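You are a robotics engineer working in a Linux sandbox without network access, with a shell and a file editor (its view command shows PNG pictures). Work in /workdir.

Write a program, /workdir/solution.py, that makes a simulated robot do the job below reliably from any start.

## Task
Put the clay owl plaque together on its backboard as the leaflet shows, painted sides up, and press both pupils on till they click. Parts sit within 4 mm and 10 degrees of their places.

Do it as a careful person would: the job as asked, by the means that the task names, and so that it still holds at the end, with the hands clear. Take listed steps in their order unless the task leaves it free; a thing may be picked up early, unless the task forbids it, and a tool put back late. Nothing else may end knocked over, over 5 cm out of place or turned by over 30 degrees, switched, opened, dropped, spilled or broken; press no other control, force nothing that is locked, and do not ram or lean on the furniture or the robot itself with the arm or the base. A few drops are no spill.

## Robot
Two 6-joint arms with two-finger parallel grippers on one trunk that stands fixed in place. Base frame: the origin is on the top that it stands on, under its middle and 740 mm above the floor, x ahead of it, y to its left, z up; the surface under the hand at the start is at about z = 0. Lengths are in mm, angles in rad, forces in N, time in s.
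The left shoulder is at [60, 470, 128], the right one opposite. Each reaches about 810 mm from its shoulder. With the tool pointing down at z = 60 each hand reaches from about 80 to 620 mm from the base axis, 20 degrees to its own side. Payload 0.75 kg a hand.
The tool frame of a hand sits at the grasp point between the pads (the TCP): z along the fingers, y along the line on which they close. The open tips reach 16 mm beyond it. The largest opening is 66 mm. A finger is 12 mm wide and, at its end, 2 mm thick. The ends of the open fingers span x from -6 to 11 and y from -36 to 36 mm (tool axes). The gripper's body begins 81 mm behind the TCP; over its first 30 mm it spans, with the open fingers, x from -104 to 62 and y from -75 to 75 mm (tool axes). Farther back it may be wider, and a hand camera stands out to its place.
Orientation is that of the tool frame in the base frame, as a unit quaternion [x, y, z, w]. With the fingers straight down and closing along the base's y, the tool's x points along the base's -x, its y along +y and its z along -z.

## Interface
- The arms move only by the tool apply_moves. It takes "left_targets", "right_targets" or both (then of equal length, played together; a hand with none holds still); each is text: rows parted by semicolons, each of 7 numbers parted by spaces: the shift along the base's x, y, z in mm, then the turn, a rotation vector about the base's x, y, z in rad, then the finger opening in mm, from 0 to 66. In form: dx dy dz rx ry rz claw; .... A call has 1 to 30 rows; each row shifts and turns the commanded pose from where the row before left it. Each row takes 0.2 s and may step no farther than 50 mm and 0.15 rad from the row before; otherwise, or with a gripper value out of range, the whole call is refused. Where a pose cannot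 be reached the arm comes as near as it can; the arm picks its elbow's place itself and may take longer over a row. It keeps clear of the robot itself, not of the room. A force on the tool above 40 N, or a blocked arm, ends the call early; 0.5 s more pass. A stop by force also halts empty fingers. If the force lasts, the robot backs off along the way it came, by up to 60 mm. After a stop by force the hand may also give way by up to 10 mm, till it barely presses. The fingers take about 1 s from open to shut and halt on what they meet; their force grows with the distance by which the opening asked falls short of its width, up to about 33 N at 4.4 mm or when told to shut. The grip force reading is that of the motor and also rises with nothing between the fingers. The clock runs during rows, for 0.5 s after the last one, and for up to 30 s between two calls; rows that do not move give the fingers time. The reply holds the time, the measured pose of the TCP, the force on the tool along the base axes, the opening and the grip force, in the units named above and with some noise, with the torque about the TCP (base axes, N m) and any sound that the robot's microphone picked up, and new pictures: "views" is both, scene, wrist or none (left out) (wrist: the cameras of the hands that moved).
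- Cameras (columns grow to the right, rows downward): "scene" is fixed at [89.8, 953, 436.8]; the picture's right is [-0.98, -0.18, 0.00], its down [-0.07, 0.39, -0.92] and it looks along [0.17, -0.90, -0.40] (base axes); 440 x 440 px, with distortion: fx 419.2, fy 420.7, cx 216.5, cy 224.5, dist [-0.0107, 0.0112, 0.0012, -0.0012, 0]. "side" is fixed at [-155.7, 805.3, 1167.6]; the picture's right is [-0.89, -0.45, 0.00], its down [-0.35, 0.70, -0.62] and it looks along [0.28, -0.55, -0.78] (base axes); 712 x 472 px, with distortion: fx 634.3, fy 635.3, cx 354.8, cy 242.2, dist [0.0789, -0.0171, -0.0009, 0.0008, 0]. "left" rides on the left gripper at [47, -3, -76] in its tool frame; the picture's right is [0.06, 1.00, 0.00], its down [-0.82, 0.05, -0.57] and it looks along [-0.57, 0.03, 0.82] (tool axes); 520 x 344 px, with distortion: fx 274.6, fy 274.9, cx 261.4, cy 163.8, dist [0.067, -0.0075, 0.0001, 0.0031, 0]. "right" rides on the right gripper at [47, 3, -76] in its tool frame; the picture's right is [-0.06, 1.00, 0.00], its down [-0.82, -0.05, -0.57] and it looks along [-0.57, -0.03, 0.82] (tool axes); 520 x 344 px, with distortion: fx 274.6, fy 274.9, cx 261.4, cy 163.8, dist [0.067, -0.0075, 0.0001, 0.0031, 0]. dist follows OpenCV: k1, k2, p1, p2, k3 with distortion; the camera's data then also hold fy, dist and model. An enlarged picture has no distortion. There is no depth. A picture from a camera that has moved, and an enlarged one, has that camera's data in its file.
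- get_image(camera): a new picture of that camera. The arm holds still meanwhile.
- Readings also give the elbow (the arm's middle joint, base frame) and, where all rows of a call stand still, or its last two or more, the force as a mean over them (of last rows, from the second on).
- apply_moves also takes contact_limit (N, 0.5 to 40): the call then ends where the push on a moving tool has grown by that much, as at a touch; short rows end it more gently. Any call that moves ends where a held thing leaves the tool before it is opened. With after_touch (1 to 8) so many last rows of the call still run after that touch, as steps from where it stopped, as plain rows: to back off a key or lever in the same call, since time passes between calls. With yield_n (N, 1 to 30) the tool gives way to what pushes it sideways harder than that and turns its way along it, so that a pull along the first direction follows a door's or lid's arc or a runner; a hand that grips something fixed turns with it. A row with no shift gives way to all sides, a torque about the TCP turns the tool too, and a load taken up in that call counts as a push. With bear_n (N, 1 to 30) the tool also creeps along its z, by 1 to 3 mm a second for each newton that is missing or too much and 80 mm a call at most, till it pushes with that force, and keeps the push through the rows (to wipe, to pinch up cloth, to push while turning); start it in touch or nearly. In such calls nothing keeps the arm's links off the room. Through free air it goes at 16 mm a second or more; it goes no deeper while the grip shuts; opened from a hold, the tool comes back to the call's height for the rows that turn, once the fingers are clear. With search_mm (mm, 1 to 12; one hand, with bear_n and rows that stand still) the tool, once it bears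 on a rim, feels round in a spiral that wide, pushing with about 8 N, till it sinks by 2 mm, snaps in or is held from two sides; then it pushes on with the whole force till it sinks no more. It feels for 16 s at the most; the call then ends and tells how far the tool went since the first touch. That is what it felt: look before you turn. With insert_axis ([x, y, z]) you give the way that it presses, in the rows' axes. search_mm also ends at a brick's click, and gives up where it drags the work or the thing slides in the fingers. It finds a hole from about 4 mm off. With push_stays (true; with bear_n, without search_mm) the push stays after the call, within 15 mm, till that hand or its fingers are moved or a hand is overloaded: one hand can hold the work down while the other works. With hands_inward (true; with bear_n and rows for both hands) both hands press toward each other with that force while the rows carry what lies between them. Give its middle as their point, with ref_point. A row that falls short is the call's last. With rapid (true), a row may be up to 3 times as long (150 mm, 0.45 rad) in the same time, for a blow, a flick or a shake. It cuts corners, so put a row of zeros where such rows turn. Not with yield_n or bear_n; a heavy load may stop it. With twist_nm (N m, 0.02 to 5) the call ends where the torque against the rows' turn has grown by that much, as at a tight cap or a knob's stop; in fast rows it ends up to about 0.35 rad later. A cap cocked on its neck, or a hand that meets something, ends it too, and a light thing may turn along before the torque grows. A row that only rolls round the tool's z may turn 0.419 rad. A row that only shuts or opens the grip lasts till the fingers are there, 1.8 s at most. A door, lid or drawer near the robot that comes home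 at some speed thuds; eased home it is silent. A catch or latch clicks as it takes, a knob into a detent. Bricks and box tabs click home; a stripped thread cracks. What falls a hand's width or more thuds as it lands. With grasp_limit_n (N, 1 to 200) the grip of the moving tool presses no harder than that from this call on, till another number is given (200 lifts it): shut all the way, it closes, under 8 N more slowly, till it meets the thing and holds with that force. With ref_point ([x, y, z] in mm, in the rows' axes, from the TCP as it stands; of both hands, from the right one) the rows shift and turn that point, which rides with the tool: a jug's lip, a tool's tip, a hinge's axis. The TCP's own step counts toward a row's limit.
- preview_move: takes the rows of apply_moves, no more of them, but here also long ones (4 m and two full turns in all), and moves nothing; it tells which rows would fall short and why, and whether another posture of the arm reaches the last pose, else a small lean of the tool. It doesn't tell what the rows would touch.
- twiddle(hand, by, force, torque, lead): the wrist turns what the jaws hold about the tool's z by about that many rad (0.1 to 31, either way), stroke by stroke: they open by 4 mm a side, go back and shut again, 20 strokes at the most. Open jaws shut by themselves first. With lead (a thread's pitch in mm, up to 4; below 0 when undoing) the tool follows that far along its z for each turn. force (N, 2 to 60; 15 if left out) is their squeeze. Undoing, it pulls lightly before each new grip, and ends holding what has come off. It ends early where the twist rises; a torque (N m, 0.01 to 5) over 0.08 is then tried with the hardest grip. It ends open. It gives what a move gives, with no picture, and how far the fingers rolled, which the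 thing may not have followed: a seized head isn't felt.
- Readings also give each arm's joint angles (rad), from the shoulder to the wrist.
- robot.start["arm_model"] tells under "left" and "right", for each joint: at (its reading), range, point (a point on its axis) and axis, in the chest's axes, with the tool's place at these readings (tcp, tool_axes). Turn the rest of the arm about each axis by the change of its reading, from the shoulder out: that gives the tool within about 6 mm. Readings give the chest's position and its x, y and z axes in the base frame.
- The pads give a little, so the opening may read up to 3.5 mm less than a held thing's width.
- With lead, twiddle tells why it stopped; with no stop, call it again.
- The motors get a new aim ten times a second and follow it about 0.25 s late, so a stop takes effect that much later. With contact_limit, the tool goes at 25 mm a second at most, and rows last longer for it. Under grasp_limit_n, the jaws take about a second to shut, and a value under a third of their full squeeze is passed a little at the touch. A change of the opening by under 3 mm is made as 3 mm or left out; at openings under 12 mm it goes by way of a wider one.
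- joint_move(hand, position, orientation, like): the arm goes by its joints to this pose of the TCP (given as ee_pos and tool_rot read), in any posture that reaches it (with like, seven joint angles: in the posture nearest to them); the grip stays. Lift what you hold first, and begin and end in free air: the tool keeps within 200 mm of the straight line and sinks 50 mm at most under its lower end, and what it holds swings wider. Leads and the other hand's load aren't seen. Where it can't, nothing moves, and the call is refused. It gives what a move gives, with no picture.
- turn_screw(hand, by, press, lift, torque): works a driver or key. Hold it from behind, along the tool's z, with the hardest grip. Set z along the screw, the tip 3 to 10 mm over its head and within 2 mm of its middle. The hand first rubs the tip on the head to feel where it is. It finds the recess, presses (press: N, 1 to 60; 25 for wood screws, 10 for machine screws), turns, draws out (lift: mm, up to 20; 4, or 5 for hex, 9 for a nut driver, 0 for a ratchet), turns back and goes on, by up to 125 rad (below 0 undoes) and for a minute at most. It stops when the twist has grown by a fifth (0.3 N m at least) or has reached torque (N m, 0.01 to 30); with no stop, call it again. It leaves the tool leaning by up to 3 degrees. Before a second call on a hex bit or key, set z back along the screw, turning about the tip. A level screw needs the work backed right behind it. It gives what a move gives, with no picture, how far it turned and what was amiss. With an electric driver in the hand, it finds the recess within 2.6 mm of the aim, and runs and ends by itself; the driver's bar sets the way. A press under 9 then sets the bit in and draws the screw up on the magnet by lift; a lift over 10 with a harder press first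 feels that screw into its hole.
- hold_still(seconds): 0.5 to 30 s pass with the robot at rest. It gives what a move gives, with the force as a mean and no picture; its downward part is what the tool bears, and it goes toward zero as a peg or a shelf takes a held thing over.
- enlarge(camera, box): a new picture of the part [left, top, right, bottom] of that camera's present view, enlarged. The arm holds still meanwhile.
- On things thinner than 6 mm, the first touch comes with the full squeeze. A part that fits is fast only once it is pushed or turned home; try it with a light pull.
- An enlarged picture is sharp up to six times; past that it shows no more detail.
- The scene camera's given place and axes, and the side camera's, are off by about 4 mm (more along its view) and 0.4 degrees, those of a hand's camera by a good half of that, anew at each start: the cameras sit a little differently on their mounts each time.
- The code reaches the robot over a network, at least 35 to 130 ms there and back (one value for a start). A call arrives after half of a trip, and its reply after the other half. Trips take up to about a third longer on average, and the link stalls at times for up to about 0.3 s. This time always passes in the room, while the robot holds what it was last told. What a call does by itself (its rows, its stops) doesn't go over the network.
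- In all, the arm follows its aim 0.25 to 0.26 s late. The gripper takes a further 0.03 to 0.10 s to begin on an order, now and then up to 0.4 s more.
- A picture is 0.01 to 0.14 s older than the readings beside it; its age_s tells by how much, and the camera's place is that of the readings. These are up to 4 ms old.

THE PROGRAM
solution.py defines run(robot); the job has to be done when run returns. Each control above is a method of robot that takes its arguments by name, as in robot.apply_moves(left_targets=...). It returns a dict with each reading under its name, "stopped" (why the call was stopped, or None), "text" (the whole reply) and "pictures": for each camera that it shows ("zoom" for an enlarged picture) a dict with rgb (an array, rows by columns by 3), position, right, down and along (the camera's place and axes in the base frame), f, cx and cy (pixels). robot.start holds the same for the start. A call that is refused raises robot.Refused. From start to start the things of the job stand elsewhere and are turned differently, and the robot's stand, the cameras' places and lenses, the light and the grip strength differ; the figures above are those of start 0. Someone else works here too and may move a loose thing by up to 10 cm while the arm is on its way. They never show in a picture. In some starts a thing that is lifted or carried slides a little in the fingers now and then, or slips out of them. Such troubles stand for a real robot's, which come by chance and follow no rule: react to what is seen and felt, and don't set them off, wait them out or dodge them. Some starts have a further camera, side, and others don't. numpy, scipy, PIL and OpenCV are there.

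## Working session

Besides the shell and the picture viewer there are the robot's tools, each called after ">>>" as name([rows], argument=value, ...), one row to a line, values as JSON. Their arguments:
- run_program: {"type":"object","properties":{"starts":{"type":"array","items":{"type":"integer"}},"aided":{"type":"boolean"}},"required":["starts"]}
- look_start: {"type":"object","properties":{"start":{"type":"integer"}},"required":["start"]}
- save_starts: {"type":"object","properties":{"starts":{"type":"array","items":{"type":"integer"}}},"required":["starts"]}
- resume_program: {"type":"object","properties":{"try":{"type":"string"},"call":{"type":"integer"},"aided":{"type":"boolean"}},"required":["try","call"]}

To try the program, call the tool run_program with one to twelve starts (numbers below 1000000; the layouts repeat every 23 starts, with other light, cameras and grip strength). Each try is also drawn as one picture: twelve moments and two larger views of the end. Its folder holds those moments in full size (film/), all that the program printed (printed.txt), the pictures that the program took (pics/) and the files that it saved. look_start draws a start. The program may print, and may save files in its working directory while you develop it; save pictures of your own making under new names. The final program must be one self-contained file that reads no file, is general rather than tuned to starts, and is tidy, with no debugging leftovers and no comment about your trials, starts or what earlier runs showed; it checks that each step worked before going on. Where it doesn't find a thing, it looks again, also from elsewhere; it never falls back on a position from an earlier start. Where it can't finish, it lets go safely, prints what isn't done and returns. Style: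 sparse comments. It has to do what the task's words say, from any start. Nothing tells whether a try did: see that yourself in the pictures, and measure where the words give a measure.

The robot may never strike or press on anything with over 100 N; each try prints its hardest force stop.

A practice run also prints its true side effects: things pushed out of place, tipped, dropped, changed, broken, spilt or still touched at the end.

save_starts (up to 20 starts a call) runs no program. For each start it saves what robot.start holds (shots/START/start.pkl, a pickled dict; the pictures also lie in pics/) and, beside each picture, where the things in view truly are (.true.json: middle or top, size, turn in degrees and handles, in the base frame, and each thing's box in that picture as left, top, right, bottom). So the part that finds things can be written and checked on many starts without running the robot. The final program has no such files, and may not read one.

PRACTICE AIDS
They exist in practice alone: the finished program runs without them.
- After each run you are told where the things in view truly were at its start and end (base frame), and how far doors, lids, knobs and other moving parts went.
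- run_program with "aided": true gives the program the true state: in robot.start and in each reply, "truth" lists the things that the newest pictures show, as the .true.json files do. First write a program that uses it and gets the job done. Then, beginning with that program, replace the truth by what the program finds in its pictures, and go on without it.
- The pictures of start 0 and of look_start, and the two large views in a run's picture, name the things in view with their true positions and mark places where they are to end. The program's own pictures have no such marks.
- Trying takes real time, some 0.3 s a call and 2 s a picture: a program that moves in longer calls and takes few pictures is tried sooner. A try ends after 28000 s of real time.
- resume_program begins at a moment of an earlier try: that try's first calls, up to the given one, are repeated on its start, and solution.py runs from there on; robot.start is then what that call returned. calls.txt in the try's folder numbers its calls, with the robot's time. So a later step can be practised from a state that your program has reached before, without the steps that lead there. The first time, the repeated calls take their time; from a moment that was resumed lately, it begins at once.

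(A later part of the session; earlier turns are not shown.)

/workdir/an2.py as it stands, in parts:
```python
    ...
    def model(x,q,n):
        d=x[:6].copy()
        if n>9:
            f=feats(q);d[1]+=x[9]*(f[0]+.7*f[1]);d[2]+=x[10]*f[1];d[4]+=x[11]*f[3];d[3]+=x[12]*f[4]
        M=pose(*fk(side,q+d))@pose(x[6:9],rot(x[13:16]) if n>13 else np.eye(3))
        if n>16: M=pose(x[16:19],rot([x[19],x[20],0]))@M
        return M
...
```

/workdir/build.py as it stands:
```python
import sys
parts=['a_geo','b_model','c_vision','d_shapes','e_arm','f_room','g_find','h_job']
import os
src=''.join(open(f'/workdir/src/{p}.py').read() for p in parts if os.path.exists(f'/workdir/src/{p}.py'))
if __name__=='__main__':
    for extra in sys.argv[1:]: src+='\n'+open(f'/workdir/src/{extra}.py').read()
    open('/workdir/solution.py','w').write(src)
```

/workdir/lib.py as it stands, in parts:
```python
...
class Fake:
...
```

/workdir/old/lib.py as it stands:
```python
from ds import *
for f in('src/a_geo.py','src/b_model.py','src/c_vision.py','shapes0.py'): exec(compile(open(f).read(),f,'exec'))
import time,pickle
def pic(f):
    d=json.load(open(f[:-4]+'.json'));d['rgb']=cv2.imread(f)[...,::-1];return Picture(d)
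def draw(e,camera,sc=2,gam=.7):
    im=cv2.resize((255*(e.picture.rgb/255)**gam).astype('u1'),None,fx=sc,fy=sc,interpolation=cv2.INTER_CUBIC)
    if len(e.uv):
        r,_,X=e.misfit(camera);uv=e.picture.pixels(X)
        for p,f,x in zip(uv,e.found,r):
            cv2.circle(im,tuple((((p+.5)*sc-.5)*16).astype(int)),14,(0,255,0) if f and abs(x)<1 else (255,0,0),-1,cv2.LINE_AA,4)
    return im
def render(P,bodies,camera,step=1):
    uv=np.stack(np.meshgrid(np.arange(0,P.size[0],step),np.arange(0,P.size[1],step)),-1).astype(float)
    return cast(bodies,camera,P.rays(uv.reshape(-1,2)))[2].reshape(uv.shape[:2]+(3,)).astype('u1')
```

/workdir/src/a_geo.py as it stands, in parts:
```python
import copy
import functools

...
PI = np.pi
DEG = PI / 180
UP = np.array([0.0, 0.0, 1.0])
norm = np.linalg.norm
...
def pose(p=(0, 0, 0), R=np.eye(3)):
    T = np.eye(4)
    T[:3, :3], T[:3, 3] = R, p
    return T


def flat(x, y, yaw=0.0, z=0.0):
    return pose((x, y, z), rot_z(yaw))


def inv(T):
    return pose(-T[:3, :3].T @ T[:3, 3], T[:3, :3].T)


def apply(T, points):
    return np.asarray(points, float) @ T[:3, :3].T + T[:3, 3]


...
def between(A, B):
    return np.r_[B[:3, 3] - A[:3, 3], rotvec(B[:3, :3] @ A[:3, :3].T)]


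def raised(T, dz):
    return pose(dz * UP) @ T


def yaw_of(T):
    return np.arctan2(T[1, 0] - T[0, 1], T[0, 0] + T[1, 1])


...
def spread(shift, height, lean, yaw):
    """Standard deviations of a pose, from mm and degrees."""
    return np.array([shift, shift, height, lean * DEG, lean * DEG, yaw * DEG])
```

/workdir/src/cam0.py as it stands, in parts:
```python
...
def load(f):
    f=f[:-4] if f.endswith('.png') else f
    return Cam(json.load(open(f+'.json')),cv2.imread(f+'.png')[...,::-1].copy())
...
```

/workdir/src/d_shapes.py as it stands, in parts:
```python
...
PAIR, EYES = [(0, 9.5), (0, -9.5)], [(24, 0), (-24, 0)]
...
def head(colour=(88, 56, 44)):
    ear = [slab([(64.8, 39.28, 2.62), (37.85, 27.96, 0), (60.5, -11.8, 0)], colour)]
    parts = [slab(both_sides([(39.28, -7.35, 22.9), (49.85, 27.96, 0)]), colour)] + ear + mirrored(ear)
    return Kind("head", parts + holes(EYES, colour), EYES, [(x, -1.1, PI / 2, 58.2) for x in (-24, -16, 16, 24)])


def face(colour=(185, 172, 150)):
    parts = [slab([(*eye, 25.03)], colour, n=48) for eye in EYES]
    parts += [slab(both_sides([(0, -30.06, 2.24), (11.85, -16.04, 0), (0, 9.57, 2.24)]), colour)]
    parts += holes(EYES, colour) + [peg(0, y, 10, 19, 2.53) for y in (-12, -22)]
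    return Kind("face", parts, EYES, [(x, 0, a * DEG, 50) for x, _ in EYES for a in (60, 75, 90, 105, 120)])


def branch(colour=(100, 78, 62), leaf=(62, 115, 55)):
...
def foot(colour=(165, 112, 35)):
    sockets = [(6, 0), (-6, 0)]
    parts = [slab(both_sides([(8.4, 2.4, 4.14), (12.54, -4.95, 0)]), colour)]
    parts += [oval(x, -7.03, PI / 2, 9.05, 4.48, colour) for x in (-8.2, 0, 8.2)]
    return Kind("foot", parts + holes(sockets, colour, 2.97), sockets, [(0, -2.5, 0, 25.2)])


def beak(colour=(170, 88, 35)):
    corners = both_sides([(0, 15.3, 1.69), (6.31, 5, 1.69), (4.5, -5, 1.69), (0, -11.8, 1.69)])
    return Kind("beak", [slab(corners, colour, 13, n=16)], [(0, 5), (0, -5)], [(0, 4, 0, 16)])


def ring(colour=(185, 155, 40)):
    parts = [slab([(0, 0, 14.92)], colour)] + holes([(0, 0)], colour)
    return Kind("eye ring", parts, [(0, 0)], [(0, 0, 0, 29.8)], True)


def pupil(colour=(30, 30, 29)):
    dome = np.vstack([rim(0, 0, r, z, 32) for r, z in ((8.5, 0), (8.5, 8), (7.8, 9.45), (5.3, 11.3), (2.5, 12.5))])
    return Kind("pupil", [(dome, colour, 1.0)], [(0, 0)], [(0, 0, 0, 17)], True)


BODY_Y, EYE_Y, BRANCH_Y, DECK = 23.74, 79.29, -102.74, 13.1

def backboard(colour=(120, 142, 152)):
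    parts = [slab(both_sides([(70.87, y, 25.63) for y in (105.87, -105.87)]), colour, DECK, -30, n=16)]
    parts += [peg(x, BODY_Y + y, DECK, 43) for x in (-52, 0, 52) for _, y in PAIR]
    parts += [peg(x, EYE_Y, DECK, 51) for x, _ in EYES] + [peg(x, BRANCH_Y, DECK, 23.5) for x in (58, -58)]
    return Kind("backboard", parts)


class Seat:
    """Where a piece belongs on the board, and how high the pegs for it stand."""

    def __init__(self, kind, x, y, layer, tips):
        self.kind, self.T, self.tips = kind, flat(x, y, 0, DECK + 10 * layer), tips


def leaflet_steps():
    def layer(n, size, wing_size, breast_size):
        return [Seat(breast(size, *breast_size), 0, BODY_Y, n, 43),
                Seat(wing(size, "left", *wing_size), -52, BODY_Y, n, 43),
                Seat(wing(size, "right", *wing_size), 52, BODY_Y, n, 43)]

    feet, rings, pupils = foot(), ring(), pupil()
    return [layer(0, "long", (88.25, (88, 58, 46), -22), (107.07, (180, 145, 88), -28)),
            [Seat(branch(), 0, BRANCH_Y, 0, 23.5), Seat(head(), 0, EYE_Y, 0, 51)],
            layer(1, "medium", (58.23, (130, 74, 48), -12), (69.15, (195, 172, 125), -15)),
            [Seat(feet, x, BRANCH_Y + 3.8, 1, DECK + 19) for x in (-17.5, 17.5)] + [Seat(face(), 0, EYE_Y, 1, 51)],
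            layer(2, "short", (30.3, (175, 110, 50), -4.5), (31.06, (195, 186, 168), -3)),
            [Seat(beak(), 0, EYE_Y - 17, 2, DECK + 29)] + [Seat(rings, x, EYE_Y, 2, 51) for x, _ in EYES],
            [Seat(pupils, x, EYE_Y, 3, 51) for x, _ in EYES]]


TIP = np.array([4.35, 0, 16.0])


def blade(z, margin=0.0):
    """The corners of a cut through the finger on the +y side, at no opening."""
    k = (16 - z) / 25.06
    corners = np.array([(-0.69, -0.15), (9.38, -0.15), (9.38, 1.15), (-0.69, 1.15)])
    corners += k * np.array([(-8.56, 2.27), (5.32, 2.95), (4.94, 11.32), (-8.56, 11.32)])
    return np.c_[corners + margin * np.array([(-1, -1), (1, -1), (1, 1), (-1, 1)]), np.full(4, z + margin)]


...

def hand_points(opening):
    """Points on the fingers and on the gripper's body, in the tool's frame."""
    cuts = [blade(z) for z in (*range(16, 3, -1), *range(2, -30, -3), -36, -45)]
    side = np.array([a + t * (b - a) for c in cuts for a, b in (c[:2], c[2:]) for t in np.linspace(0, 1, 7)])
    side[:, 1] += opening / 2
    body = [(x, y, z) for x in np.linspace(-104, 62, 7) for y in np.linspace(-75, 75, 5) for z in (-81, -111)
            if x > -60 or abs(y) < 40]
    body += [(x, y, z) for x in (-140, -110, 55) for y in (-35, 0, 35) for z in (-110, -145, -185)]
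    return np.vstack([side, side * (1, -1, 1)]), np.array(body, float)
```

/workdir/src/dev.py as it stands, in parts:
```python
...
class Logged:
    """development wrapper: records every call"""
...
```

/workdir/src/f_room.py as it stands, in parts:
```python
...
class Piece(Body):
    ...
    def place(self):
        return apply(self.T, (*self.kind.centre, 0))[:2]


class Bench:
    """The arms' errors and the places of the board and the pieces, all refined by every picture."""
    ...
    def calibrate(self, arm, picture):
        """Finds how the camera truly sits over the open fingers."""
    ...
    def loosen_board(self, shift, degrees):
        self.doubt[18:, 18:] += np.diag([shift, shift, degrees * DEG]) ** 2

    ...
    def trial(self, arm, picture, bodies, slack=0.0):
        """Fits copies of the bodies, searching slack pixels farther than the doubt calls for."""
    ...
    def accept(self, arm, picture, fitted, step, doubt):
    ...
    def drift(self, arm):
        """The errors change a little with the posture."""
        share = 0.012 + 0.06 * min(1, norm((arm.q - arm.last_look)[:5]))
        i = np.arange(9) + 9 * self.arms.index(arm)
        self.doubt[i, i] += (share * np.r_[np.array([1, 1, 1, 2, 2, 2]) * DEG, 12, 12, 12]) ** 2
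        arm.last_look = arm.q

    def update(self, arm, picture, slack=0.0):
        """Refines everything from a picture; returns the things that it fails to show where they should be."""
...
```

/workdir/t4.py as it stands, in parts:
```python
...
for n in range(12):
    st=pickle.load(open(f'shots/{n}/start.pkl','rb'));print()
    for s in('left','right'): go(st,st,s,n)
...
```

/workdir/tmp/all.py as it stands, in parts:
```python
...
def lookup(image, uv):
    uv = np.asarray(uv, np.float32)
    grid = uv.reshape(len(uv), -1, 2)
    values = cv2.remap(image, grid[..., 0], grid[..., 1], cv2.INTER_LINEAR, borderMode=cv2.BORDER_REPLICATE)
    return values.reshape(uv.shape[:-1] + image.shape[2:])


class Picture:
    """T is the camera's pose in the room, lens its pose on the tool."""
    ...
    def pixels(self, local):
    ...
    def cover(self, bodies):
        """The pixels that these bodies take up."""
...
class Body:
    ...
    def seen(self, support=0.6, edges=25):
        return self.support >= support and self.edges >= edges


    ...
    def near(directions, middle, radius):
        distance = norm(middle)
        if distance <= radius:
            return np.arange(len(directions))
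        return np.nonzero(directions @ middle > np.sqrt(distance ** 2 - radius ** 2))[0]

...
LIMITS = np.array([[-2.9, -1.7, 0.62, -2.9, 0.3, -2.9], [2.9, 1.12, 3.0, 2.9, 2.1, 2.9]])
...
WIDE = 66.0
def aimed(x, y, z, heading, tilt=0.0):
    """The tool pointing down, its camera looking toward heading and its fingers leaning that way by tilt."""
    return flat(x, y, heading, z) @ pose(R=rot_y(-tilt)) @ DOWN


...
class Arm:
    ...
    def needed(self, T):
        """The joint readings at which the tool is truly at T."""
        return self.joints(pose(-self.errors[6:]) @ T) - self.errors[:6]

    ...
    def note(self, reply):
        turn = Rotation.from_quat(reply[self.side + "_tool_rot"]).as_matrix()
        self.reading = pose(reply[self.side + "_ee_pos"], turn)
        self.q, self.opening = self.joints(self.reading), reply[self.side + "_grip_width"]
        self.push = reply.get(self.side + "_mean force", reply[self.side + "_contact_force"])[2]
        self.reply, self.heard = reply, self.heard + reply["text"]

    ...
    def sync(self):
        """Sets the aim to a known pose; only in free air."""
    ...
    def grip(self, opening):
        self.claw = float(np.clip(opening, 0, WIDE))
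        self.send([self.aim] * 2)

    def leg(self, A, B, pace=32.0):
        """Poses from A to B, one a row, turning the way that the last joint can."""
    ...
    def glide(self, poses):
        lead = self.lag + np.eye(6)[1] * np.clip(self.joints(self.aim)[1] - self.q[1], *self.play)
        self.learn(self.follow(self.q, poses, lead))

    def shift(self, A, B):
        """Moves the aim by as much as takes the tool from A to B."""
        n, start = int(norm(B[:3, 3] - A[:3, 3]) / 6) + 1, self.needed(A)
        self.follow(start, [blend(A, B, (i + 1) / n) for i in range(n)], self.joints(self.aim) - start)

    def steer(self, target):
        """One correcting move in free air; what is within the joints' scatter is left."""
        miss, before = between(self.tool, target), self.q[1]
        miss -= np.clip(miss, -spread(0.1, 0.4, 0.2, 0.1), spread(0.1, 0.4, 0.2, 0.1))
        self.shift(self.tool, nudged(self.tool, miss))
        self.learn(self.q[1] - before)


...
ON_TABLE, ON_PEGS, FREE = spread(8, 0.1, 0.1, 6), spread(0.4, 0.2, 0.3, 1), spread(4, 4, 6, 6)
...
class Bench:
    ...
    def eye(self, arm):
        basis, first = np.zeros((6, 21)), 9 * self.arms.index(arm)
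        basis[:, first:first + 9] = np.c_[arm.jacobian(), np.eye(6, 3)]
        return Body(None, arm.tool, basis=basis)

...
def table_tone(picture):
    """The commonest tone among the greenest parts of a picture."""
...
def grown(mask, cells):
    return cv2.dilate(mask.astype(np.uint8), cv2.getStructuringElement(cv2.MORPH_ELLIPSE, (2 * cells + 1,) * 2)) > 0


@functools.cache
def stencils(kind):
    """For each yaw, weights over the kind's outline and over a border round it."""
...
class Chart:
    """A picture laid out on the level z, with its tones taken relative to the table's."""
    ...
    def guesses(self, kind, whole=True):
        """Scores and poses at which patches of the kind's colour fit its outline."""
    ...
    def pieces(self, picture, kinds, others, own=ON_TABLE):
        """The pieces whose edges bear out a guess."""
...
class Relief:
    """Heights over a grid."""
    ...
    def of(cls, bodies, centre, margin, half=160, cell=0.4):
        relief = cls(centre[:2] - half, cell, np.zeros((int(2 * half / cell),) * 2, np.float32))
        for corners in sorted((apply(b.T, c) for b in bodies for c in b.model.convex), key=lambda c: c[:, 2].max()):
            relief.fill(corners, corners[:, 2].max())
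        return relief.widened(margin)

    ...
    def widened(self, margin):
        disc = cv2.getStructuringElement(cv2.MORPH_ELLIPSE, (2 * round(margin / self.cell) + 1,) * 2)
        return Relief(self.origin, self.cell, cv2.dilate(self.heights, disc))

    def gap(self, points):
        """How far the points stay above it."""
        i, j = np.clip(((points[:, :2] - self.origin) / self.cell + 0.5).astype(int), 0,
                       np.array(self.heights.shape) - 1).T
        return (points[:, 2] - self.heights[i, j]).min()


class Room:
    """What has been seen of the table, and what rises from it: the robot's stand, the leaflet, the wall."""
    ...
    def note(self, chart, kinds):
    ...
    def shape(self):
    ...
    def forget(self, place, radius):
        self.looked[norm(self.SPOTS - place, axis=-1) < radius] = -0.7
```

```bash
cd /workdir && python3 - <<'EOF'
s=open('src/d_shapes.py').read()
s=s.replace('''    """Where a piece belongs on the board, and how high the pegs for it stand."""

    def __init__(self, kind, x, y, layer, tips):
        self.kind, self.T, self.tips = kind, flat(x, y, 0, DECK + 10 * layer), tips
''','''    """Where a piece belongs on the board, how high the pegs for it stand, and which other piece bears them."""

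    def __init__(self, kind, x, y, layer, tips, host=None):
        self.kind, self.T, self.tips, self.host = kind, flat(x, y, 0, DECK + 10 * layer), tips, host
        self.piece = None
''')
a=s.index('    feet, rings, pupils');b=s.index('TIP = ')
s=s[:a]+'''    feet, rings, pupils = foot(), ring(), pupil()
    perch, mask = Seat(branch(), 0, BRANCH_Y, 0, 23.5), Seat(face(), 0, EYE_Y, 1, 51)
    return [layer(0, "long", (88.25, (88, 58, 46), -22), (107.07, (180, 145, 88), -28)),
            [perch, Seat(head(), 0, EYE_Y, 0, 51)],
            layer(1, "medium", (58.23, (130, 74, 48), -12), (69.15, (195, 172, 125), -15)),
            [Seat(feet, x, BRANCH_Y + 3.8, 1, DECK + 19, perch) for x in (-17.5, 17.5)] + [mask],
            layer(2, "short", (30.3, (175, 110, 50), -4.5), (31.06, (195, 186, 168), -3)),
            [Seat(beak(), 0, EYE_Y - 17, 2, DECK + 29, mask)] + [Seat(rings, x, EYE_Y, 2, 51) for x, _ in EYES],
            [Seat(pupils, x, EYE_Y, 3, 51) for x, _ in EYES]]


'''+s[b:]
s=s.replace('def hand_points(opening):','@functools.cache\ndef hand_points(opening):')
open('src/d_shapes.py','w').write(s)
s=open('build.py').read().replace("'h_job'","'h_plan','i_job'");open('build.py','w').write(s)
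EOF
cat > src/h_plan.py <<'EOF'


# ---------------------------------------------------------------- planning

NEVER = np.inf
TILTS = np.array([0, 10, -10, 20, -20, 30, -30]) * DEG
HEADINGS = np.arange(24) * PI / 12
STANDOFF = pose((22, 0, -55))
HOVER = 66.0
SLACK = 5.0


class Grasp:
    """A way to hold a piece: the tool's pose in the piece's frame."""

    def __init__(self, arm, kind, grip, heading, tilt):
        x, y, _, self.width = grip
        turned = aimed(0, 0, 0, heading, tilt)
        pad, low = apply(turned, TIP - 4 * UP), apply(turned, blade(16))[:, 2].min()
        self.hold = pose((x - pad[0], y - pad[1], 2.0 - low)) @ turned
        self.arm, self.kind, self.tilt = arm, kind, tilt
        self.effort = 1.5 * (tilt / 0.35) ** 2 + 0.03 * norm(np.array([x, y]) - kind.centre)


def grasps(arms, kind):
    return [Grasp(arm, kind, grip, heading, tilt) for arm in arms for grip in kind.grips for tilt in TILTS
            for heading in (HEADINGS if kind.round else (grip[2] - PI / 2, grip[2] + PI / 2))]


class Planner:
    def __init__(self, bench, room):
        self.bench, self.room = bench, room

    def relief(self, place, margin, without=None):
        things = [b for b in self.bench.plaque + self.bench.loose
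                  if b is not without and norm(b.T[:2, 3] - place[:2]) < b.model.radius + 150]
        return Relief.of(things, place, margin)

    def posture(self, arm, tools):
        """The cost of standing at these poses: for a stretched arm, and for passing near the room's fixtures."""
        cost = 0.0
        for T in tools:
            q = arm.needed(T)
            if np.any(q < LIMITS[0]) or np.any(q > LIMITS[1]):
                return NEVER
            points = apply(T, np.vstack(hand_points(40))[::3] + 0.0)
            if self.room.near.gap(points) < -1:
                return NEVER
            cost = max(cost, 5 * max(0, 0.95 - q[2]) + 4 * max(0, abs(q[5]) - 2.6) + 2 * max(0, abs(q[3]) - 0.7)
                       + 3 * (self.room.far.gap(points) < -1))
        return cost

    def taking(self, grasp, T, relief):
        """The cost of taking up a piece that lies at T, and the opening to come in with."""
        tool = T @ grasp.hold
        cost = self.posture(grasp.arm, (tool, tool @ STANDOFF, raised(tool, 40)))
        if cost < NEVER:
            for extra, price in ((20, 0), (14, 0.5), (9, 2), (6, 5)):
                opening = min(round(grasp.width + extra), WIDE)
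                if relief is None or relief.gap(apply(tool, hand_points(opening)[0])) > -0.5:
                    return cost + price + grasp.effort, opening
        return NEVER, WIDE

    def drop(self, hold, width, T, relief):
        """How far above T a piece has to be let go for the fingers to stay clear."""
        points = np.vstack([hand_points(round(width + extra))[0] for extra in (0, SLACK)])
        return max(0.0, 0.5 - relief.gap(apply(T @ hold, points)))

    def setting(self, arm, hold, width, T, relief):
        """The cost of setting a piece at T."""
        cost = self.posture(arm, (T @ hold, raised(T, max(HOVER - T[2, 3], 15)) @ hold))
        drop = self.drop(hold, width, T, relief) if cost < NEVER and relief else 0
        return cost + (drop / 5) ** 2 if drop < 11 else NEVER

    def seating(self, arm, kind, hold, width, T, relief):
        """The least cost of setting a piece on its seat, and the pose for it; a round piece may be turned."""
        poses = [T @ flat(0, 0, yaw) for yaw in (HEADINGS if kind.round else (0,))]
        return min(((self.setting(arm, hold, width, P, relief), P) for P in poses), key=lambda c: c[0])

    def choose(self, piece, T):
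        """The best grasp, its opening, and where to set the piece down for the other hand if no grasp does it all."""
        options = grasps(self.bench.arms, piece.kind)
        here, there = self.relief(piece.place, 2, piece), self.relief(T[:3, 3], 0.8, piece)
        take, opening = np.array([self.taking(g, piece.T, here) for g in options]).T
        costs = {}
        for g in options:
            key = (g.arm, g.tilt) if piece.kind.round else g
            if key not in costs:
                costs[key] = self.seating(g.arm, g.kind, g.hold, g.width, T, there)[0]
            costs[g] = costs[key]
        seat = np.array([costs[g] for g in options])
        i, spot = np.argmin(take + seat), None
        cost = take[i] + seat[i]
        if cost > 12:
            first, second = np.argsort(take)[:8], np.argsort(seat + [g.effort for g in options])[:8]
            for S in self.clearings(piece):
                there = [(take[j] + self.setting(options[j].arm, options[j].hold, 0, S, None), j) for j in first]
                if min(there)[0] + 8 < cost:
                    total = 8 + min(there)[0] + min(self.taking(options[j], S, None)[0] + seat[j] for j in second)
                    if total < cost:
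                        cost, i, spot = total, min(there)[1], S
        return (options[i], opening[i], spot) if cost < NEVER else None

    def clearings(self, piece):
        """Poses for a piece on the freest parts of the table's middle."""
        relief = Relief(self.room.near.origin, self.room.near.cell, self.room.near.heights + ~self.room.bare)
        for body in self.bench.plaque + self.bench.loose:
            for corners in body.model.convex if body is not piece else ():
                relief.fill(apply(body.T, corners), 1)
        space = cv2.distanceTransform((relief.heights == 0).astype(np.uint8), cv2.DIST_L2, 5) * relief.cell
        x, y = np.moveaxis(Room.SPOTS, -1, 0)
        appeal = np.where((space > piece.kind.span + 14) & (x > 90) & (x < 480), 2000 - abs(y) + space / 2, 0)
        for _ in range(12):
            if appeal.max() > 0:
                spot = Room.SPOTS[np.unravel_index(appeal.argmax(), appeal.shape)]
                appeal[norm(Room.SPOTS - spot, axis=-1) < 45] = 0
                yield from (flat(*spot, yaw) @ flat(*-piece.kind.centre) for yaw in HEADINGS[::2])

    def route(self, arm, goal):
        """Poses from the tool to the goal that hop over what is in the way."""
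        relief = Relief(self.room.relief.origin, self.room.relief.cell, np.zeros_like(self.room.relief.heights) + 22)
        if self.bench.board:
            relief.fill(apply(self.bench.board.T, self.bench.board.model.corners), 55)
        relief.heights = np.maximum(relief.widened(12).heights, self.room.near.heights)
        points = np.vstack(hand_points(WIDE))[::3]
        if arm.held:
            points = np.vstack([points, apply(arm.held.T, arm.held.model.points[::15])])
        start, routes = arm.tool, []
        for via in ((), (300, 220), (260, 120), (360, 320), (220, 260)):
            stops = [start, goal]
            if via:
                middle = arm.leg(start, goal)
                middle = middle[len(middle) // 2]
                stops.insert(1, pose((via[0], via[1] * arm.sign, middle[2, 3]), middle[:3, :3]))
            poses = [start] + [T for A, B in zip(stops, stops[1:]) for T in arm.leg(A, B)]
            lifts = np.maximum(0, [9 - relief.gap(apply(T, points)) for T in poses])
            way = np.r_[0, np.cumsum(norm(np.diff([T[:2, 3] for T in poses], axis=0), axis=1) + 4)]
            lifts = np.max(lifts - 0.5 * np.maximum(abs(way[:, None] - way) - 25, 0), axis=1)
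            poses = [raised(T, lift) for T, lift in zip(poses, lifts)]
            strain = sum(arm.strain(T) for T in poses[2:-1])
            routes.append((100 * strain + max(0, lifts.max() - 70), len(routes), poses, lifts))
            if routes[-1][0] == 0:
                break
        _, _, poses, lifts = min(routes)
        return ((arm.leg(start, poses[0], 16) if lifts[0] > 1 else []) + poses[1:]
                + (arm.leg(poses[-1], goal, 16) if lifts[-1] > 1 else []))
EOF
cat > src/i_job.py <<'EOF'


# ---------------------------------------------------------------- the job

SURE = 1.25


class Setback(Exception):
    """A step didn't work and is to be tried afresh."""


def say(*words):
    print(*words)


class Job:
    def __init__(self, robot):
        self.bench, self.room = Bench(robot), Room()
        self.planner, self.arms = Planner(self.bench, self.room), self.bench.arms
        self.seats = [seat for step in leaflet_steps() for seat in step]
        self.backboard, self.active, self.outlooks = backboard(), None, []
        for arm in self.arms:
            picture = Picture(robot.start["pictures"][arm.side])
            picture.lens = arm.lens
            self.bench.calibrate(arm, picture)

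    # moving

    def park(self, arm):
        arm.sync()
        arm.glide(self.planner.route(arm, aimed(290, 430 * arm.sign, 210, 0, -0.35)))

    def go(self, arm, goal):
        if self.active not in (None, arm):
            self.park(self.active)
        self.active = arm
        arm.sync()
        arm.glide(self.planner.route(arm, goal))

    def approach(self, arm, target, points, tolerance):
        """Comes down to the target till the points (in the tool's frame) are over their places."""
        for _ in range(14):
            height = arm.tool[2, 3] - target[2, 3]
            miss = norm((apply(arm.tool, points) - apply(target, points))[:, :2], axis=1).max()
            if abs(height) < 1.5 and miss < tolerance:
                return True
            arm.steer(raised(target, 0.4 * height if height > 4 else 0))
        return False

    def sink(self, arm, z, limit=6.0):
        """Lowers the tool straight down to z; False if something bears it up before."""
        aimed_at, pushes = arm.tool, [arm.push]
        while arm.tool[2, 3] > z + 0.6:
            behind = arm.tool[2, 3] - aimed_at[2, 3]
            if behind > 9 or behind > 3.5 and arm.push - min(pushes[-3:]) > limit:
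                return False
            lower = raised(aimed_at, -np.clip(arm.tool[2, 3] - z, 1.5, 4))
            arm.shift(aimed_at, lower)
            aimed_at = lower
            pushes.append(arm.push)
        return True

    def lift(self, arm, height):
        arm.glide(arm.leg(arm.tool, raised(arm.tool, height), 12))

    # looking

    def due(self):
        return collections.Counter(seat.kind for seat in self.seats if not seat.piece)

    def look(self, arm, slack=0.0):
        picture = arm.picture()
        self.bench.drift(arm)
        missing = self.bench.update(arm, picture, slack)
        for piece in missing:
            if piece in self.bench.loose:
                say("  lost sight of", piece.kind.name)
                self.bench.loose.remove(piece)
                self.room.forget(piece.place, 140)
        say("  look", arm.side[0], [(b.kind.name[:9], int(b.edges), round(float(b.support), 2)) for b in
            self.bench.plaque + [arm.held] if b and (b.edges > 15 and b.support < 0.8 or b in missing)])
        return picture

    def scan(self, arm, picture):
        """Notes the room and any pieces in a picture that aren't known for sure."""
        bench, due, hand = self.bench, self.due(), self.bench.hand(arm)
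        known = bench.plaque + [p for p in bench.loose if p.merit > SURE and (p.edges < 25 or p.support > 0.8)]
        chart = Chart(picture, arm.table_tone, 10, hand, known)
        for piece in chart.pieces(picture, due, known + hand):
            rivals = [p for p in bench.loose if norm(p.place - piece.place) < 0.5 * max(p.kind.span, piece.kind.span)]
            if all(p.merit < piece.merit or p.support < piece.support - 0.08 for p in rivals):
                bench.loose = [p for p in bench.loose if p not in rivals] + [piece]
                say("  found", piece.kind.name, piece.place.round(), round(piece.support, 2), round(piece.merit, 2))
        for kind in due:
            for piece in sorted((p for p in bench.loose if p.kind is kind), key=lambda p: -p.merit)[due[kind]:]:
                bench.loose.remove(piece)
                self.room.forget(piece.place, 40)
        self.room.note(Chart(picture, arm.table_tone, 10, hand, bench.plaque + bench.loose), due)

    def find_board(self, arm, picture):
        """Looks for the board anywhere in a picture and takes the mounted pieces along to it."""
        bench, best = self.bench, None
        first, doubt, board = bench.board is None, bench.doubt, bench.board or Piece(self.backboard, np.eye(4), None)
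        bench.board, places = board, {b: b.T for b in [board] + bench.mounted}
        for _, T in Chart(picture, arm.table_tone, DECK, bench.hand(arm), []).guesses(self.backboard, whole=False):
            for body in places:
                body.T = T @ inv(places[board]) @ places[body]
            bench.doubt = doubt.copy()
            bench.loosen_board(12, 6)
            result = bench.trial(arm, picture, bench.plaque + bench.hand(arm))
            proof = sum(result[0][b].edges * (result[0][b].support - 0.6) for b in places)
            if result[0][board].seen(0.75, 100) and (not best or proof > best[0]):
                best = proof, {b: b.T for b in places}, result
        bench.doubt = doubt
        for body in places:
            body.T = (best[1] if best else places)[body]
        if best:
            bench.accept(arm, picture, *best[2])
        elif first:
            bench.board = None
        return bool(best)

    def meet_board(self, arm, views=3):
        """Looks at the board from several sides, which also shows how far the arm's readings are off."""
        bench, good = self.bench, 0
        for x, y, z, heading in ((260, 20, 205, 0), (370, 150, 190, -1.5), (300, 0, 170, 0.7), (320, 60, 230, 0),
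                                 (220, 80, 230, -0.5), (400, 60, 200, -2.4), (230, -30, 200, 0.3)):
            arm.claw = WIDE
            self.go(arm, aimed(x, y * arm.sign, z, heading * arm.sign, -0.35))
            picture = arm.picture()
            bench.drift(arm)
            if not arm.calibrated:
                bench.calibrate(arm, picture)
            if not good:
                arm.table_tone = table_tone(picture)
            result = bench.board and bench.trial(arm, picture, bench.plaque + bench.hand(arm), 10)
            if result and result[0][bench.board].seen(0.8, 100):
                bench.accept(arm, picture, *result)
            elif good or not self.find_board(arm, picture):
                say("  no board")
                continue
            good += 1
            say("  board", bench.board.T[:2, 3].round(), round(bench.board.support, 2),
                (arm.errors * np.r_[[1 / DEG] * 6, 1, 1, 1]).round(1))
            if good == views:
                self.scan(arm, picture)
                return
        if not good:
            raise Setback("the backboard is not to be seen")

    def map_outlooks(self, arm, picture):
        """Poses from which to search the table, and how well each shows each spot."""
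        free = 1 - grown(picture.cover(self.bench.hand(arm)), 4).astype(np.uint8)
        free[[0, -1]] = free[:, [0, -1]] = 0
        quality = np.minimum(cv2.distanceTransform(free, cv2.DIST_L2, 3) / 45, 1)
        spots = np.dstack([Room.SPOTS[::2, ::2], np.full(Room.SPOTS[::2, ::2].shape[:2], 10)])
        for x, y, z, heading in itertools.product((190, 260, 330, 400), range(-30, 400, 80), (190, 250), HEADINGS[::3]):
            T = aimed(x, y * arm.sign, z, heading, -0.3)
            if arm.strain(T) == 0 and norm(T[:2, 3] - arm.shoulder[:2]) > 220:
                X = apply(inv(T @ arm.lens), spots)
                shown = lookup(quality, picture.pixels(X)) * (X[..., 2] > 30) * (norm(X, axis=-1) < 1.8 * z + 100)
                self.outlooks.append((arm, T, shown.astype(np.float16)))

    def search(self, kinds, views):
        """Looks round till enough pieces of these kinds are known."""
        def lacking():
            return self.due() & kinds - collections.Counter(p.kind for p in self.bench.loose)

        for _ in range(views):
            if not lacking():
                return
            wanted = self.room.wanted()[::2, ::2]
            ranked = sorted(self.outlooks, key=lambda o: -np.sum(wanted * o[2]) * (1 + (o[0] is self.active)))
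            arm, T, shown = next(o for o in ranked if self.planner.posture(o[0], o[1:2]) < 3)
            arm.claw = WIDE
            self.go(arm, T)
            self.scan(arm, self.look(arm, 16))
            self.room.looked += 0.15 * cv2.resize(shown.astype(np.float32), self.room.looked.shape[::-1])

    # handling

    def seat_pose(self, seat):
        if seat.host:
            return seat.host.piece.T @ inv(seat.host.T) @ seat.T
        return self.bench.board.T @ seat.T

    def take(self, piece, grasp, opening):
        arm, planned = grasp.arm, piece.T
        arm.claw = opening if piece.merit > SURE else WIDE
        self.go(arm, planned @ grasp.hold @ STANDOFF)
        picture = self.look(arm, 36)
        if piece.merit <= SURE or not piece.seen(0.8):
            self.scan(arm, picture)
        if piece not in self.bench.loose or not piece.seen(0.65, 20):
            raise Setback("it isn't where it was")
        if piece.kind.round:
            piece.T = pose(piece.T[:3, 3], planned[:3, :3])
        if norm(between(planned, piece.T) / spread(14, 14, 10, 10)) > 1:
            raise Setback("it lies otherwise than planned for")
        arm.claw = opening
        arm.glide(arm.leg(arm.tool, raised(piece.T @ grasp.hold, 24), 16))
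        self.look(arm, 4)
        if piece not in self.bench.loose:
            raise Setback("it has moved")
        if piece.kind.round:
            piece.T = pose(piece.T[:3, 3], planned[:3, :3])
        target = piece.T @ grasp.hold
        if not self.approach(arm, raised(target, 12), TIP[None], min(1.5, (opening - grasp.width) / 2 - 2)):
            raise Setback("the hand won't settle over it")
        if not self.sink(arm, target[2, 3]) and arm.tool[2, 3] > target[2, 3] + 3:
            raise Setback("the fingers have landed on something")
        miss = between(arm.tool, target)
        arm.grip(0)
        say("  gripped", arm.opening, "of", grasp.width, "miss", miss[:3].round(1))
        if not -4.5 < arm.opening - grasp.width < 2.5:
            raise Setback("the fingers didn't close on it as they should")
        self.bench.loose.remove(piece)
        arm.held, piece.carried, piece.width = piece, True, grasp.width
        piece.T = inv(arm.tool) @ piece.T
        piece.T[1, 3] = inv(grasp.hold)[1, 3]
        self.lift(arm, 22)
        self.check_hold(arm)

    def check_hold(self, arm):
        piece, before = arm.held, arm.held.T
        piece.own = spread(2, 2, 3, 3)
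        self.look(arm, 10)
        say("  hold", (between(before, piece.T) * [1, 1, 1, 57, 57, 57]).round(1), piece.edges, round(piece.support, 2))
        if abs(arm.opening - piece.width + 1) > 4 or not piece.seen(0.5, 12):
            raise Setback("it has slipped")

    def let_go(self, arm):
        piece = arm.held
        arm.grip(piece.width + SLACK)
        arm.held, piece.carried, piece.T = None, False, arm.tool @ piece.T
        return piece

    def set_down(self, arm, T):
        self.go(arm, raised(T, 30) @ inv(arm.held.T))
        self.check_hold(arm)
        self.approach(arm, raised(T, 5) @ inv(arm.held.T), TIP[None], 3)
        self.sink(arm, (T @ inv(arm.held.T))[2, 3] + 0.3)
        piece = self.let_go(arm)
        piece.T, piece.own = flat(*piece.T[:2, 3], yaw_of(piece.T)), ON_TABLE
        self.bench.loose.append(piece)
        self.lift(arm, 35)

    def mount(self, arm, seat):
        piece, bench = arm.held, self.bench
        relief = self.planner.relief(self.seat_pose(seat)[:3, 3], 0.8)
        cost, T = self.planner.seating(arm, piece.kind, inv(piece.T), piece.width, self.seat_pose(seat), relief)
        if cost == NEVER:
            raise Setback("held like this, it can't be set on")
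        turn = inv(self.seat_pose(seat)) @ T

        def tool_for(z):
            T = self.seat_pose(seat) @ turn
            return raised(T, z - T[2, 3]) @ inv(piece.T)

        self.go(arm, tool_for(HOVER))
        self.check_hold(arm)
        if seat.tips + 14 < HOVER - 5:
            arm.steer(tool_for(seat.tips + 14))
        arm.steer(tool_for(seat.tips + 8))
        self.check_hold(arm)
        if not self.approach(arm, tool_for(seat.tips + 2.2), apply(piece.T, piece.kind.sockets), 0.7):
            raise Setback("the hand won't settle over the pegs")
        T = self.seat_pose(seat) @ turn
        drop = self.planner.drop(inv(piece.T), piece.width, T, self.planner.relief(T[:3, 3], 0.8))
        free = self.sink(arm, tool_for(T[2, 3] + drop + 0.3)[2, 3])
        say("  sunk", free, "drop", round(drop, 1), (between(T, arm.tool @ piece.T) * [1, 1, 1, 57, 57, 57]).round(1), arm.push)
        self.check_hold(arm)
        if piece.kind.name == "pupil":
            arm.heard, A = "", arm.tool
            for _ in range(10):
                arm.shift(A, raised(A, -2))
                A = raised(A, -2)
                say("   press", (arm.tool @ piece.T)[2, 3].round(1), arm.push, arm.opening)
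                if "click" in arm.heard:
                    say([line for line in arm.heard.splitlines() if "click" in line])
                    break
                if arm.push > 32:
                    break
            self.lift(arm, 0)
        self.let_go(arm)
        piece.T, piece.own = T, spread(1, 3, 3, 3)
        bench.mounted.append(piece)
        self.lift(arm, HOVER + 12 - T[2, 3])
        arm.grip(WIDE)
        self.look(arm, 6)
        miss = between(self.seat_pose(seat) @ turn, piece.T)
        say("  seated", (miss * [1, 1, 1, 57, 57, 57]).round(1), piece.edges, round(piece.support, 2))
        piece.own, seat.piece = ON_PEGS, piece

    def fill(self, seat):
        while not seat.piece:
            self.search(collections.Counter([seat.kind]), 30)
            plans = [(p, self.planner.choose(p, self.seat_pose(seat))) for p in self.bench.loose if p.kind is seat.kind]
            plans = [(piece, *plan) for piece, plan in plans if plan]
            if not plans:
                raise Setback("there is no way to take it")
            piece, grasp, opening, spot = min(plans, key=lambda p: (p[3] is not None, norm(p[0].place - self.seat_pose(seat)[:2, 3])))
            say(seat.kind.name, "call", grasp.arm.robot.n, grasp.arm.side, "tilt", round(grasp.tilt / DEG), "open", opening,
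                "relay" if spot is not None else "")
            self.take(piece, grasp, opening)
            if spot is None:
                self.mount(grasp.arm, seat)
            else:
                self.set_down(grasp.arm, spot)

    def recover(self):
        arm = self.active
        if arm.held:
            raise SystemError("holding")
        arm.grip(max(arm.opening + 6, arm.claw))
        self.lift(arm, 40)

    def assemble(self):
        for arm in self.arms:
            self.park(arm)
        for arm in self.arms:
            self.meet_board(arm)
            self.map_outlooks(arm, arm.picture())
        self.search(self.due(), 30)
        for seat in self.seats:
            for _ in range(4):
                try:
                    self.fill(seat)
                    break
                except (Setback, Halted) as trouble:
                    say("  SETBACK", trouble)
                    self.recover()
            else:
                return
        self.park(self.active)


def run(robot):
    np.set_printoptions(suppress=True, linewidth=200)
    Job(Logged(robot)).assemble()
EOF
sed -i 's/^import copy$/import collections\nimport copy/; s/^import functools$/import functools\nimport itertools/' src/a_geo.py
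cat > t5.py <<'EOF'
from lib import *
# plans from the true layouts
for n in range(12):
    st=pickle.load(open(f'shots/{n}/start.pkl','rb'));J=Job(Fake(st));B=J.bench
    kinds={s.kind.name:s.kind for s in J.seats};kinds['backboard']=J.backboard;th={}
    for f in glob.glob(f'shots/{n}/pics/*.true.json'):
        for o in json.load(open(f))['things']: th[tuple(o['centre'])]=o
    for o in th.values():
        k=kinds[o['name'].replace('owl ','').replace('clay ','').replace('plaque ','')]
        p=Piece(k,flat(*o['centre'][:2],o['yaw']*DEG)@flat(*-k.model.middle[:2]))
        if k is J.backboard: B.board=p
        else: B.loose.append(p)
    J.room.bare[:]=True;out=[];t0=time.time()
    for s in J.seats:
        ps=[p for p in B.loose if p.kind is s.kind]
        T=J.seat_pose(s)
        if ps:
            r=J.planner.choose(ps[0],T);B.loose.remove(ps[0])
            if r:
                g=r[0];rel=J.planner.relief(T[:3,3],.8);c,P=J.planner.seating(g.arm,g.kind,g.hold,g.width,T,rel)
                out.append(f"{g.arm.side[0]}{g.tilt/DEG:.0f}"+('R' if r[2] is not None else f'/{J.planner.drop(g.hold,g.width,P,rel):.0f}'))
            else: out.append('NONE:'+s.kind.name)
        s.piece=Piece(s.kind,T);B.mounted.append(s.piece)
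    print(n,*out,round(time.time()-t0))
EOF
python3 t5.py
```

```text
0 l0/0 l0/9 r-10/9 l0/3 l10/9 l0/0 l0/8 r-10/8 r-20/2 r10R l-20/8 r-10/8 l0/0 r-20/0 l-10/0 1
1 l0/0 l0/9 r0/9 l0/3 l-10/8 l10/0 l0/8 r0/8 r10/0 r0/0 l10/8 r0/8 r10/0 r10/0 r20/0 1
2 l-20/0 l0/9 r0/9 l10/2 l-20/9 l0R l10/8 r0/8 r0/0 r0/0 l10/8 r0/8 l30R r0/0 r10/0 1
3 l0/0 l0/9 r-10/9 l0/4 l10/8 l0/0 l0/8 r-10/8 r20/2 r0R l0/8 r-10/8 l-30/0 r-20/0 r30/0 1
4 l0/0 l-10/9 r0R l-10/2 l0/9 l0/0 l0/8 l10/8 r0/0 r-10/0 l-10/8 r0R r-10/0 r10/0 r0/0 1
5 l-10/0 l0/9 r0/9 l10/2 l20/9 l-10/0 l0/8 r0/8 r10/0 r0/0 l-30R r0/8 r0/0 r0/0 r10/0 1
6 l0/0 l0/9 r0/9 l0/3 l0/9 l0/0 l0/8 r0/8 r-10R r-10/0 l0/8 r0/8 r-20R r-10/0 r20/0 1
7 l-10/0 l0/9 r-30/9 l10/2 l-10/8 l-10/0 l0/8 r0/8 r0/0 r0/0 l0/8 r0/8 NONE:beak r0/0 r-10/0 1
8 l-20/0 l10/9 r0/9 l10/2 l-20/9 l-20/0 l10/8 r0/8 r0/0 r0/0 l-10/8 r0/8 r0/0 r0/0 r10/0 1
9 l0/0 l0/9 r0/9 l0/3 l0/9 l0/0 l0/8 r0/8 r20/0 r-20/0 l0/8 r10/8 l-10/0 r20/0 l20/0 1
10 l10/0 l20/9 r0/9 l0/4 l-10/8 l-10/0 l0/8 r0/8 r10/0 r0/0 l10/8 r0/8 r-10/0 r10/0 r-10/0 1
11 l-10/0 l0/9 r0/9 l10/2 l-20/9 l-10/0 l0/8 r0/8 r0/0 r0/0 l0/8 r0/8 r0/0 r0/0 r0/0 1
```

```bash
cd /workdir && python3 build.py dev
```

```text
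(no output)
```

>>> run_program(starts=[1])

```text
start 1: the program crashed; ended at 497 s after 285 calls; force stops 0; side effects: pq wing medium right is still touched; picture: runs/012_start1/film.png
truly, at the start (base frame, mm): plaque backboard middle [335.0, -10.0, 26.0], turned -90.0 degrees; long breast piece middle [244.0, 157.0, 5.0], turned -94.0 degrees; medium breast piece middle [509.0, 222.0, 5.0], turned -177.0 degrees; short breast piece middle [524.0, -424.0, 5.0], turned 39.0 degrees; long left wing middle [269.0, 381.0, 5.0], turned 26.0 degrees; medium left wing middle [288.0, 251.0, 5.0], turned -168.0 degrees; short left wing middle [145.0, -84.0, 5.0], turned 0.0 degrees; long right wing middle [232.0, -171.0, 5.0], turned -91.0 degrees; medium right wing middle [368.0, -167.0, 5.0], turned -78.0 degrees; short right wing middle [159.0, -277.0, 5.0], turned 15.0 degrees; owl head middle [544.0, 367.0, 5.0], turned -135.0 degrees; owl face middle [446.0, -300.0, 10.0], turned -32.0 degrees; owl beak middle [241.0, -325.0, 7.0], turned -72.0 degrees; eye ring middle [298.0, -235.0, 5.0], turned -22.0 degrees; eye ring middle [336.0, -375.0, 5.0], turned 161.0 degrees; clay branch middle [392.0, 333.0, 10.0], turned -97.0 degrees
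truly, at the end (base frame, mm): plaque backboard middle [335.0, -11.0, 26.0], turned -90.0 degrees; long breast piece middle [315.0, -12.0, 19.0], turned -90.0 degrees; medium breast piece middle [336.0, -11.0, 29.0], turned -91.0 degrees; short breast piece middle [524.0, -424.0, 5.0], turned 39.0 degrees; long left wing middle [325.0, 41.0, 19.0], turned -90.0 degrees; medium left wing middle [341.0, 41.0, 29.0], turned -90.0 degrees; short left wing middle [145.0, -84.0, 5.0], turned 0.0 degrees; long right wing middle [326.0, -63.0, 19.0], turned -90.0 degrees; medium right wing middle [365.0, -170.0, 21.0], turned -78.0 degrees; short right wing middle [159.0, -277.0, 5.0], turned 15.0 degrees; owl head middle [420.0, -11.0, 19.0], turned -90.0 degrees; owl face middle [446.0, -300.0, 10.0], turned -32.0 degrees; owl beak middle [241.0, -325.0, 7.0], turned -72.0 degrees; eye ring middle [298.0, -235.0, 5.0], turned -22.0 degrees; eye ring middle [336.0, -375.0, 5.0], turned 161.0 degrees; clay branch middle [242.0, -12.0, 24.0], turned -90.0 degrees
left', 41, 0.78)]
  hold [ 0.6  0.2 -0.9  0.3  0.4  0.2] 136 0.9
  look l [('head', 152, 0.7)]
  seated [-0.1  0.3 -0.1  0.8 -0.1  0.2] 152 0.7
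medium breast piece call 207 left tilt -10 open 66.0 
  look l []
  look l []
  gripped 54.8 of 56 miss [-0.5 -0.3  0.6]
  look l []
  hold [-0.1  0.  -0.   0.   0.1 -0.2] 204 0.99
  look l []
  hold [-0.  -0.   0.1 -0.  -0.   0. ] 190 0.99
  look l [('long brea', 25, 0.64)]
  hold [-0.  -0.  -0.   0.1 -0.   0. ] 171 0.92
  sunk False drop 0.3 [ 0.9 -0.5 18.3  0.   0.2  0.1] 8.51
  look l []
  hold [ 0.  -0.  -0.  -0.1  0.  -0. ] 170 0.95
  look l [('long brea', 55, 0.67)]
  seated [ 0.6  0.1  0.8  0.1 -0.2 -0.9] 99 0.88
medium left wing call 237 left tilt 0 open 60.0 
  look l []
  look l []
  gripped 38.4 of 40 miss [-0.5  0.4 -0.4]
  look l [('medium le', 199, 0.79)]
  hold [-0.1  0.2  0.1  0.  -0.1  0. ] 199 0.79
  look l [('long righ', 16, 0.5), ('medium le', 201, 0.76)]
  hold [-0.1  0.   0.1 -0.3 -0.  -0. ] 201 0.76
  look l [('medium le', 200, 0.78)]
  hold [ 0.  0. -0.  0. -0.  0.] 200 0.78
  sunk False drop 9.0 [ 1.3 -0.6 18.8  0.  -0.   0. ] 13.05
  look l [('medium br', 145, 0.47), ('medium le', 185, 0.78)]
  hold [ 0.1 -0.  -0.   0.1 -0.1  0. ] 185 0.78
  look l []
  seated [ 0.2  0.1 -0.3  0.2  1.  -0.3] 80 0.99
medium right wing call 270 right tilt 0 open 60.0 
  look r []
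  look r []
  gripped 38.2 of 40 miss [-0.5 -0.2  0.5]
  look r []
  hold [ 0.6 -0.2  0.2 -0.1  0.4  0.4] 159 0.98
  SETBACK held like this, it can't be set on
Traceback (most recent call last):
  File "solution.py", line 1475, in assemble
    self.fill(seat)
    ~~~~~~~~~^^^^^^
  File "solution.py", line 1454, in fill
    self.mount(grasp.arm, seat)
    ~~~~~~~~~~^^^^^^^^^^^^^^^^^
  File "solution.py", line 1400, in mount
    raise Setback("held like this, it can't be set on")
<run_path>.Setback: held like this, it can't be set on

During handling of the above exception, another exception occurred:

Traceback (most recent call last):
  File "solution.py", line 1487, in run
    Job(Logged(robot)).assemble()
    ~~~~~~~~~~~~~~~~~~~~~~~~~~~^^
  File "solution.py", line 1479, in assemble
    self.recover()
    ~~~~~~~~~~~~^^
  File "solution.py", line 1461, in recover
    raise SystemError("holding")
SystemError: holding
```

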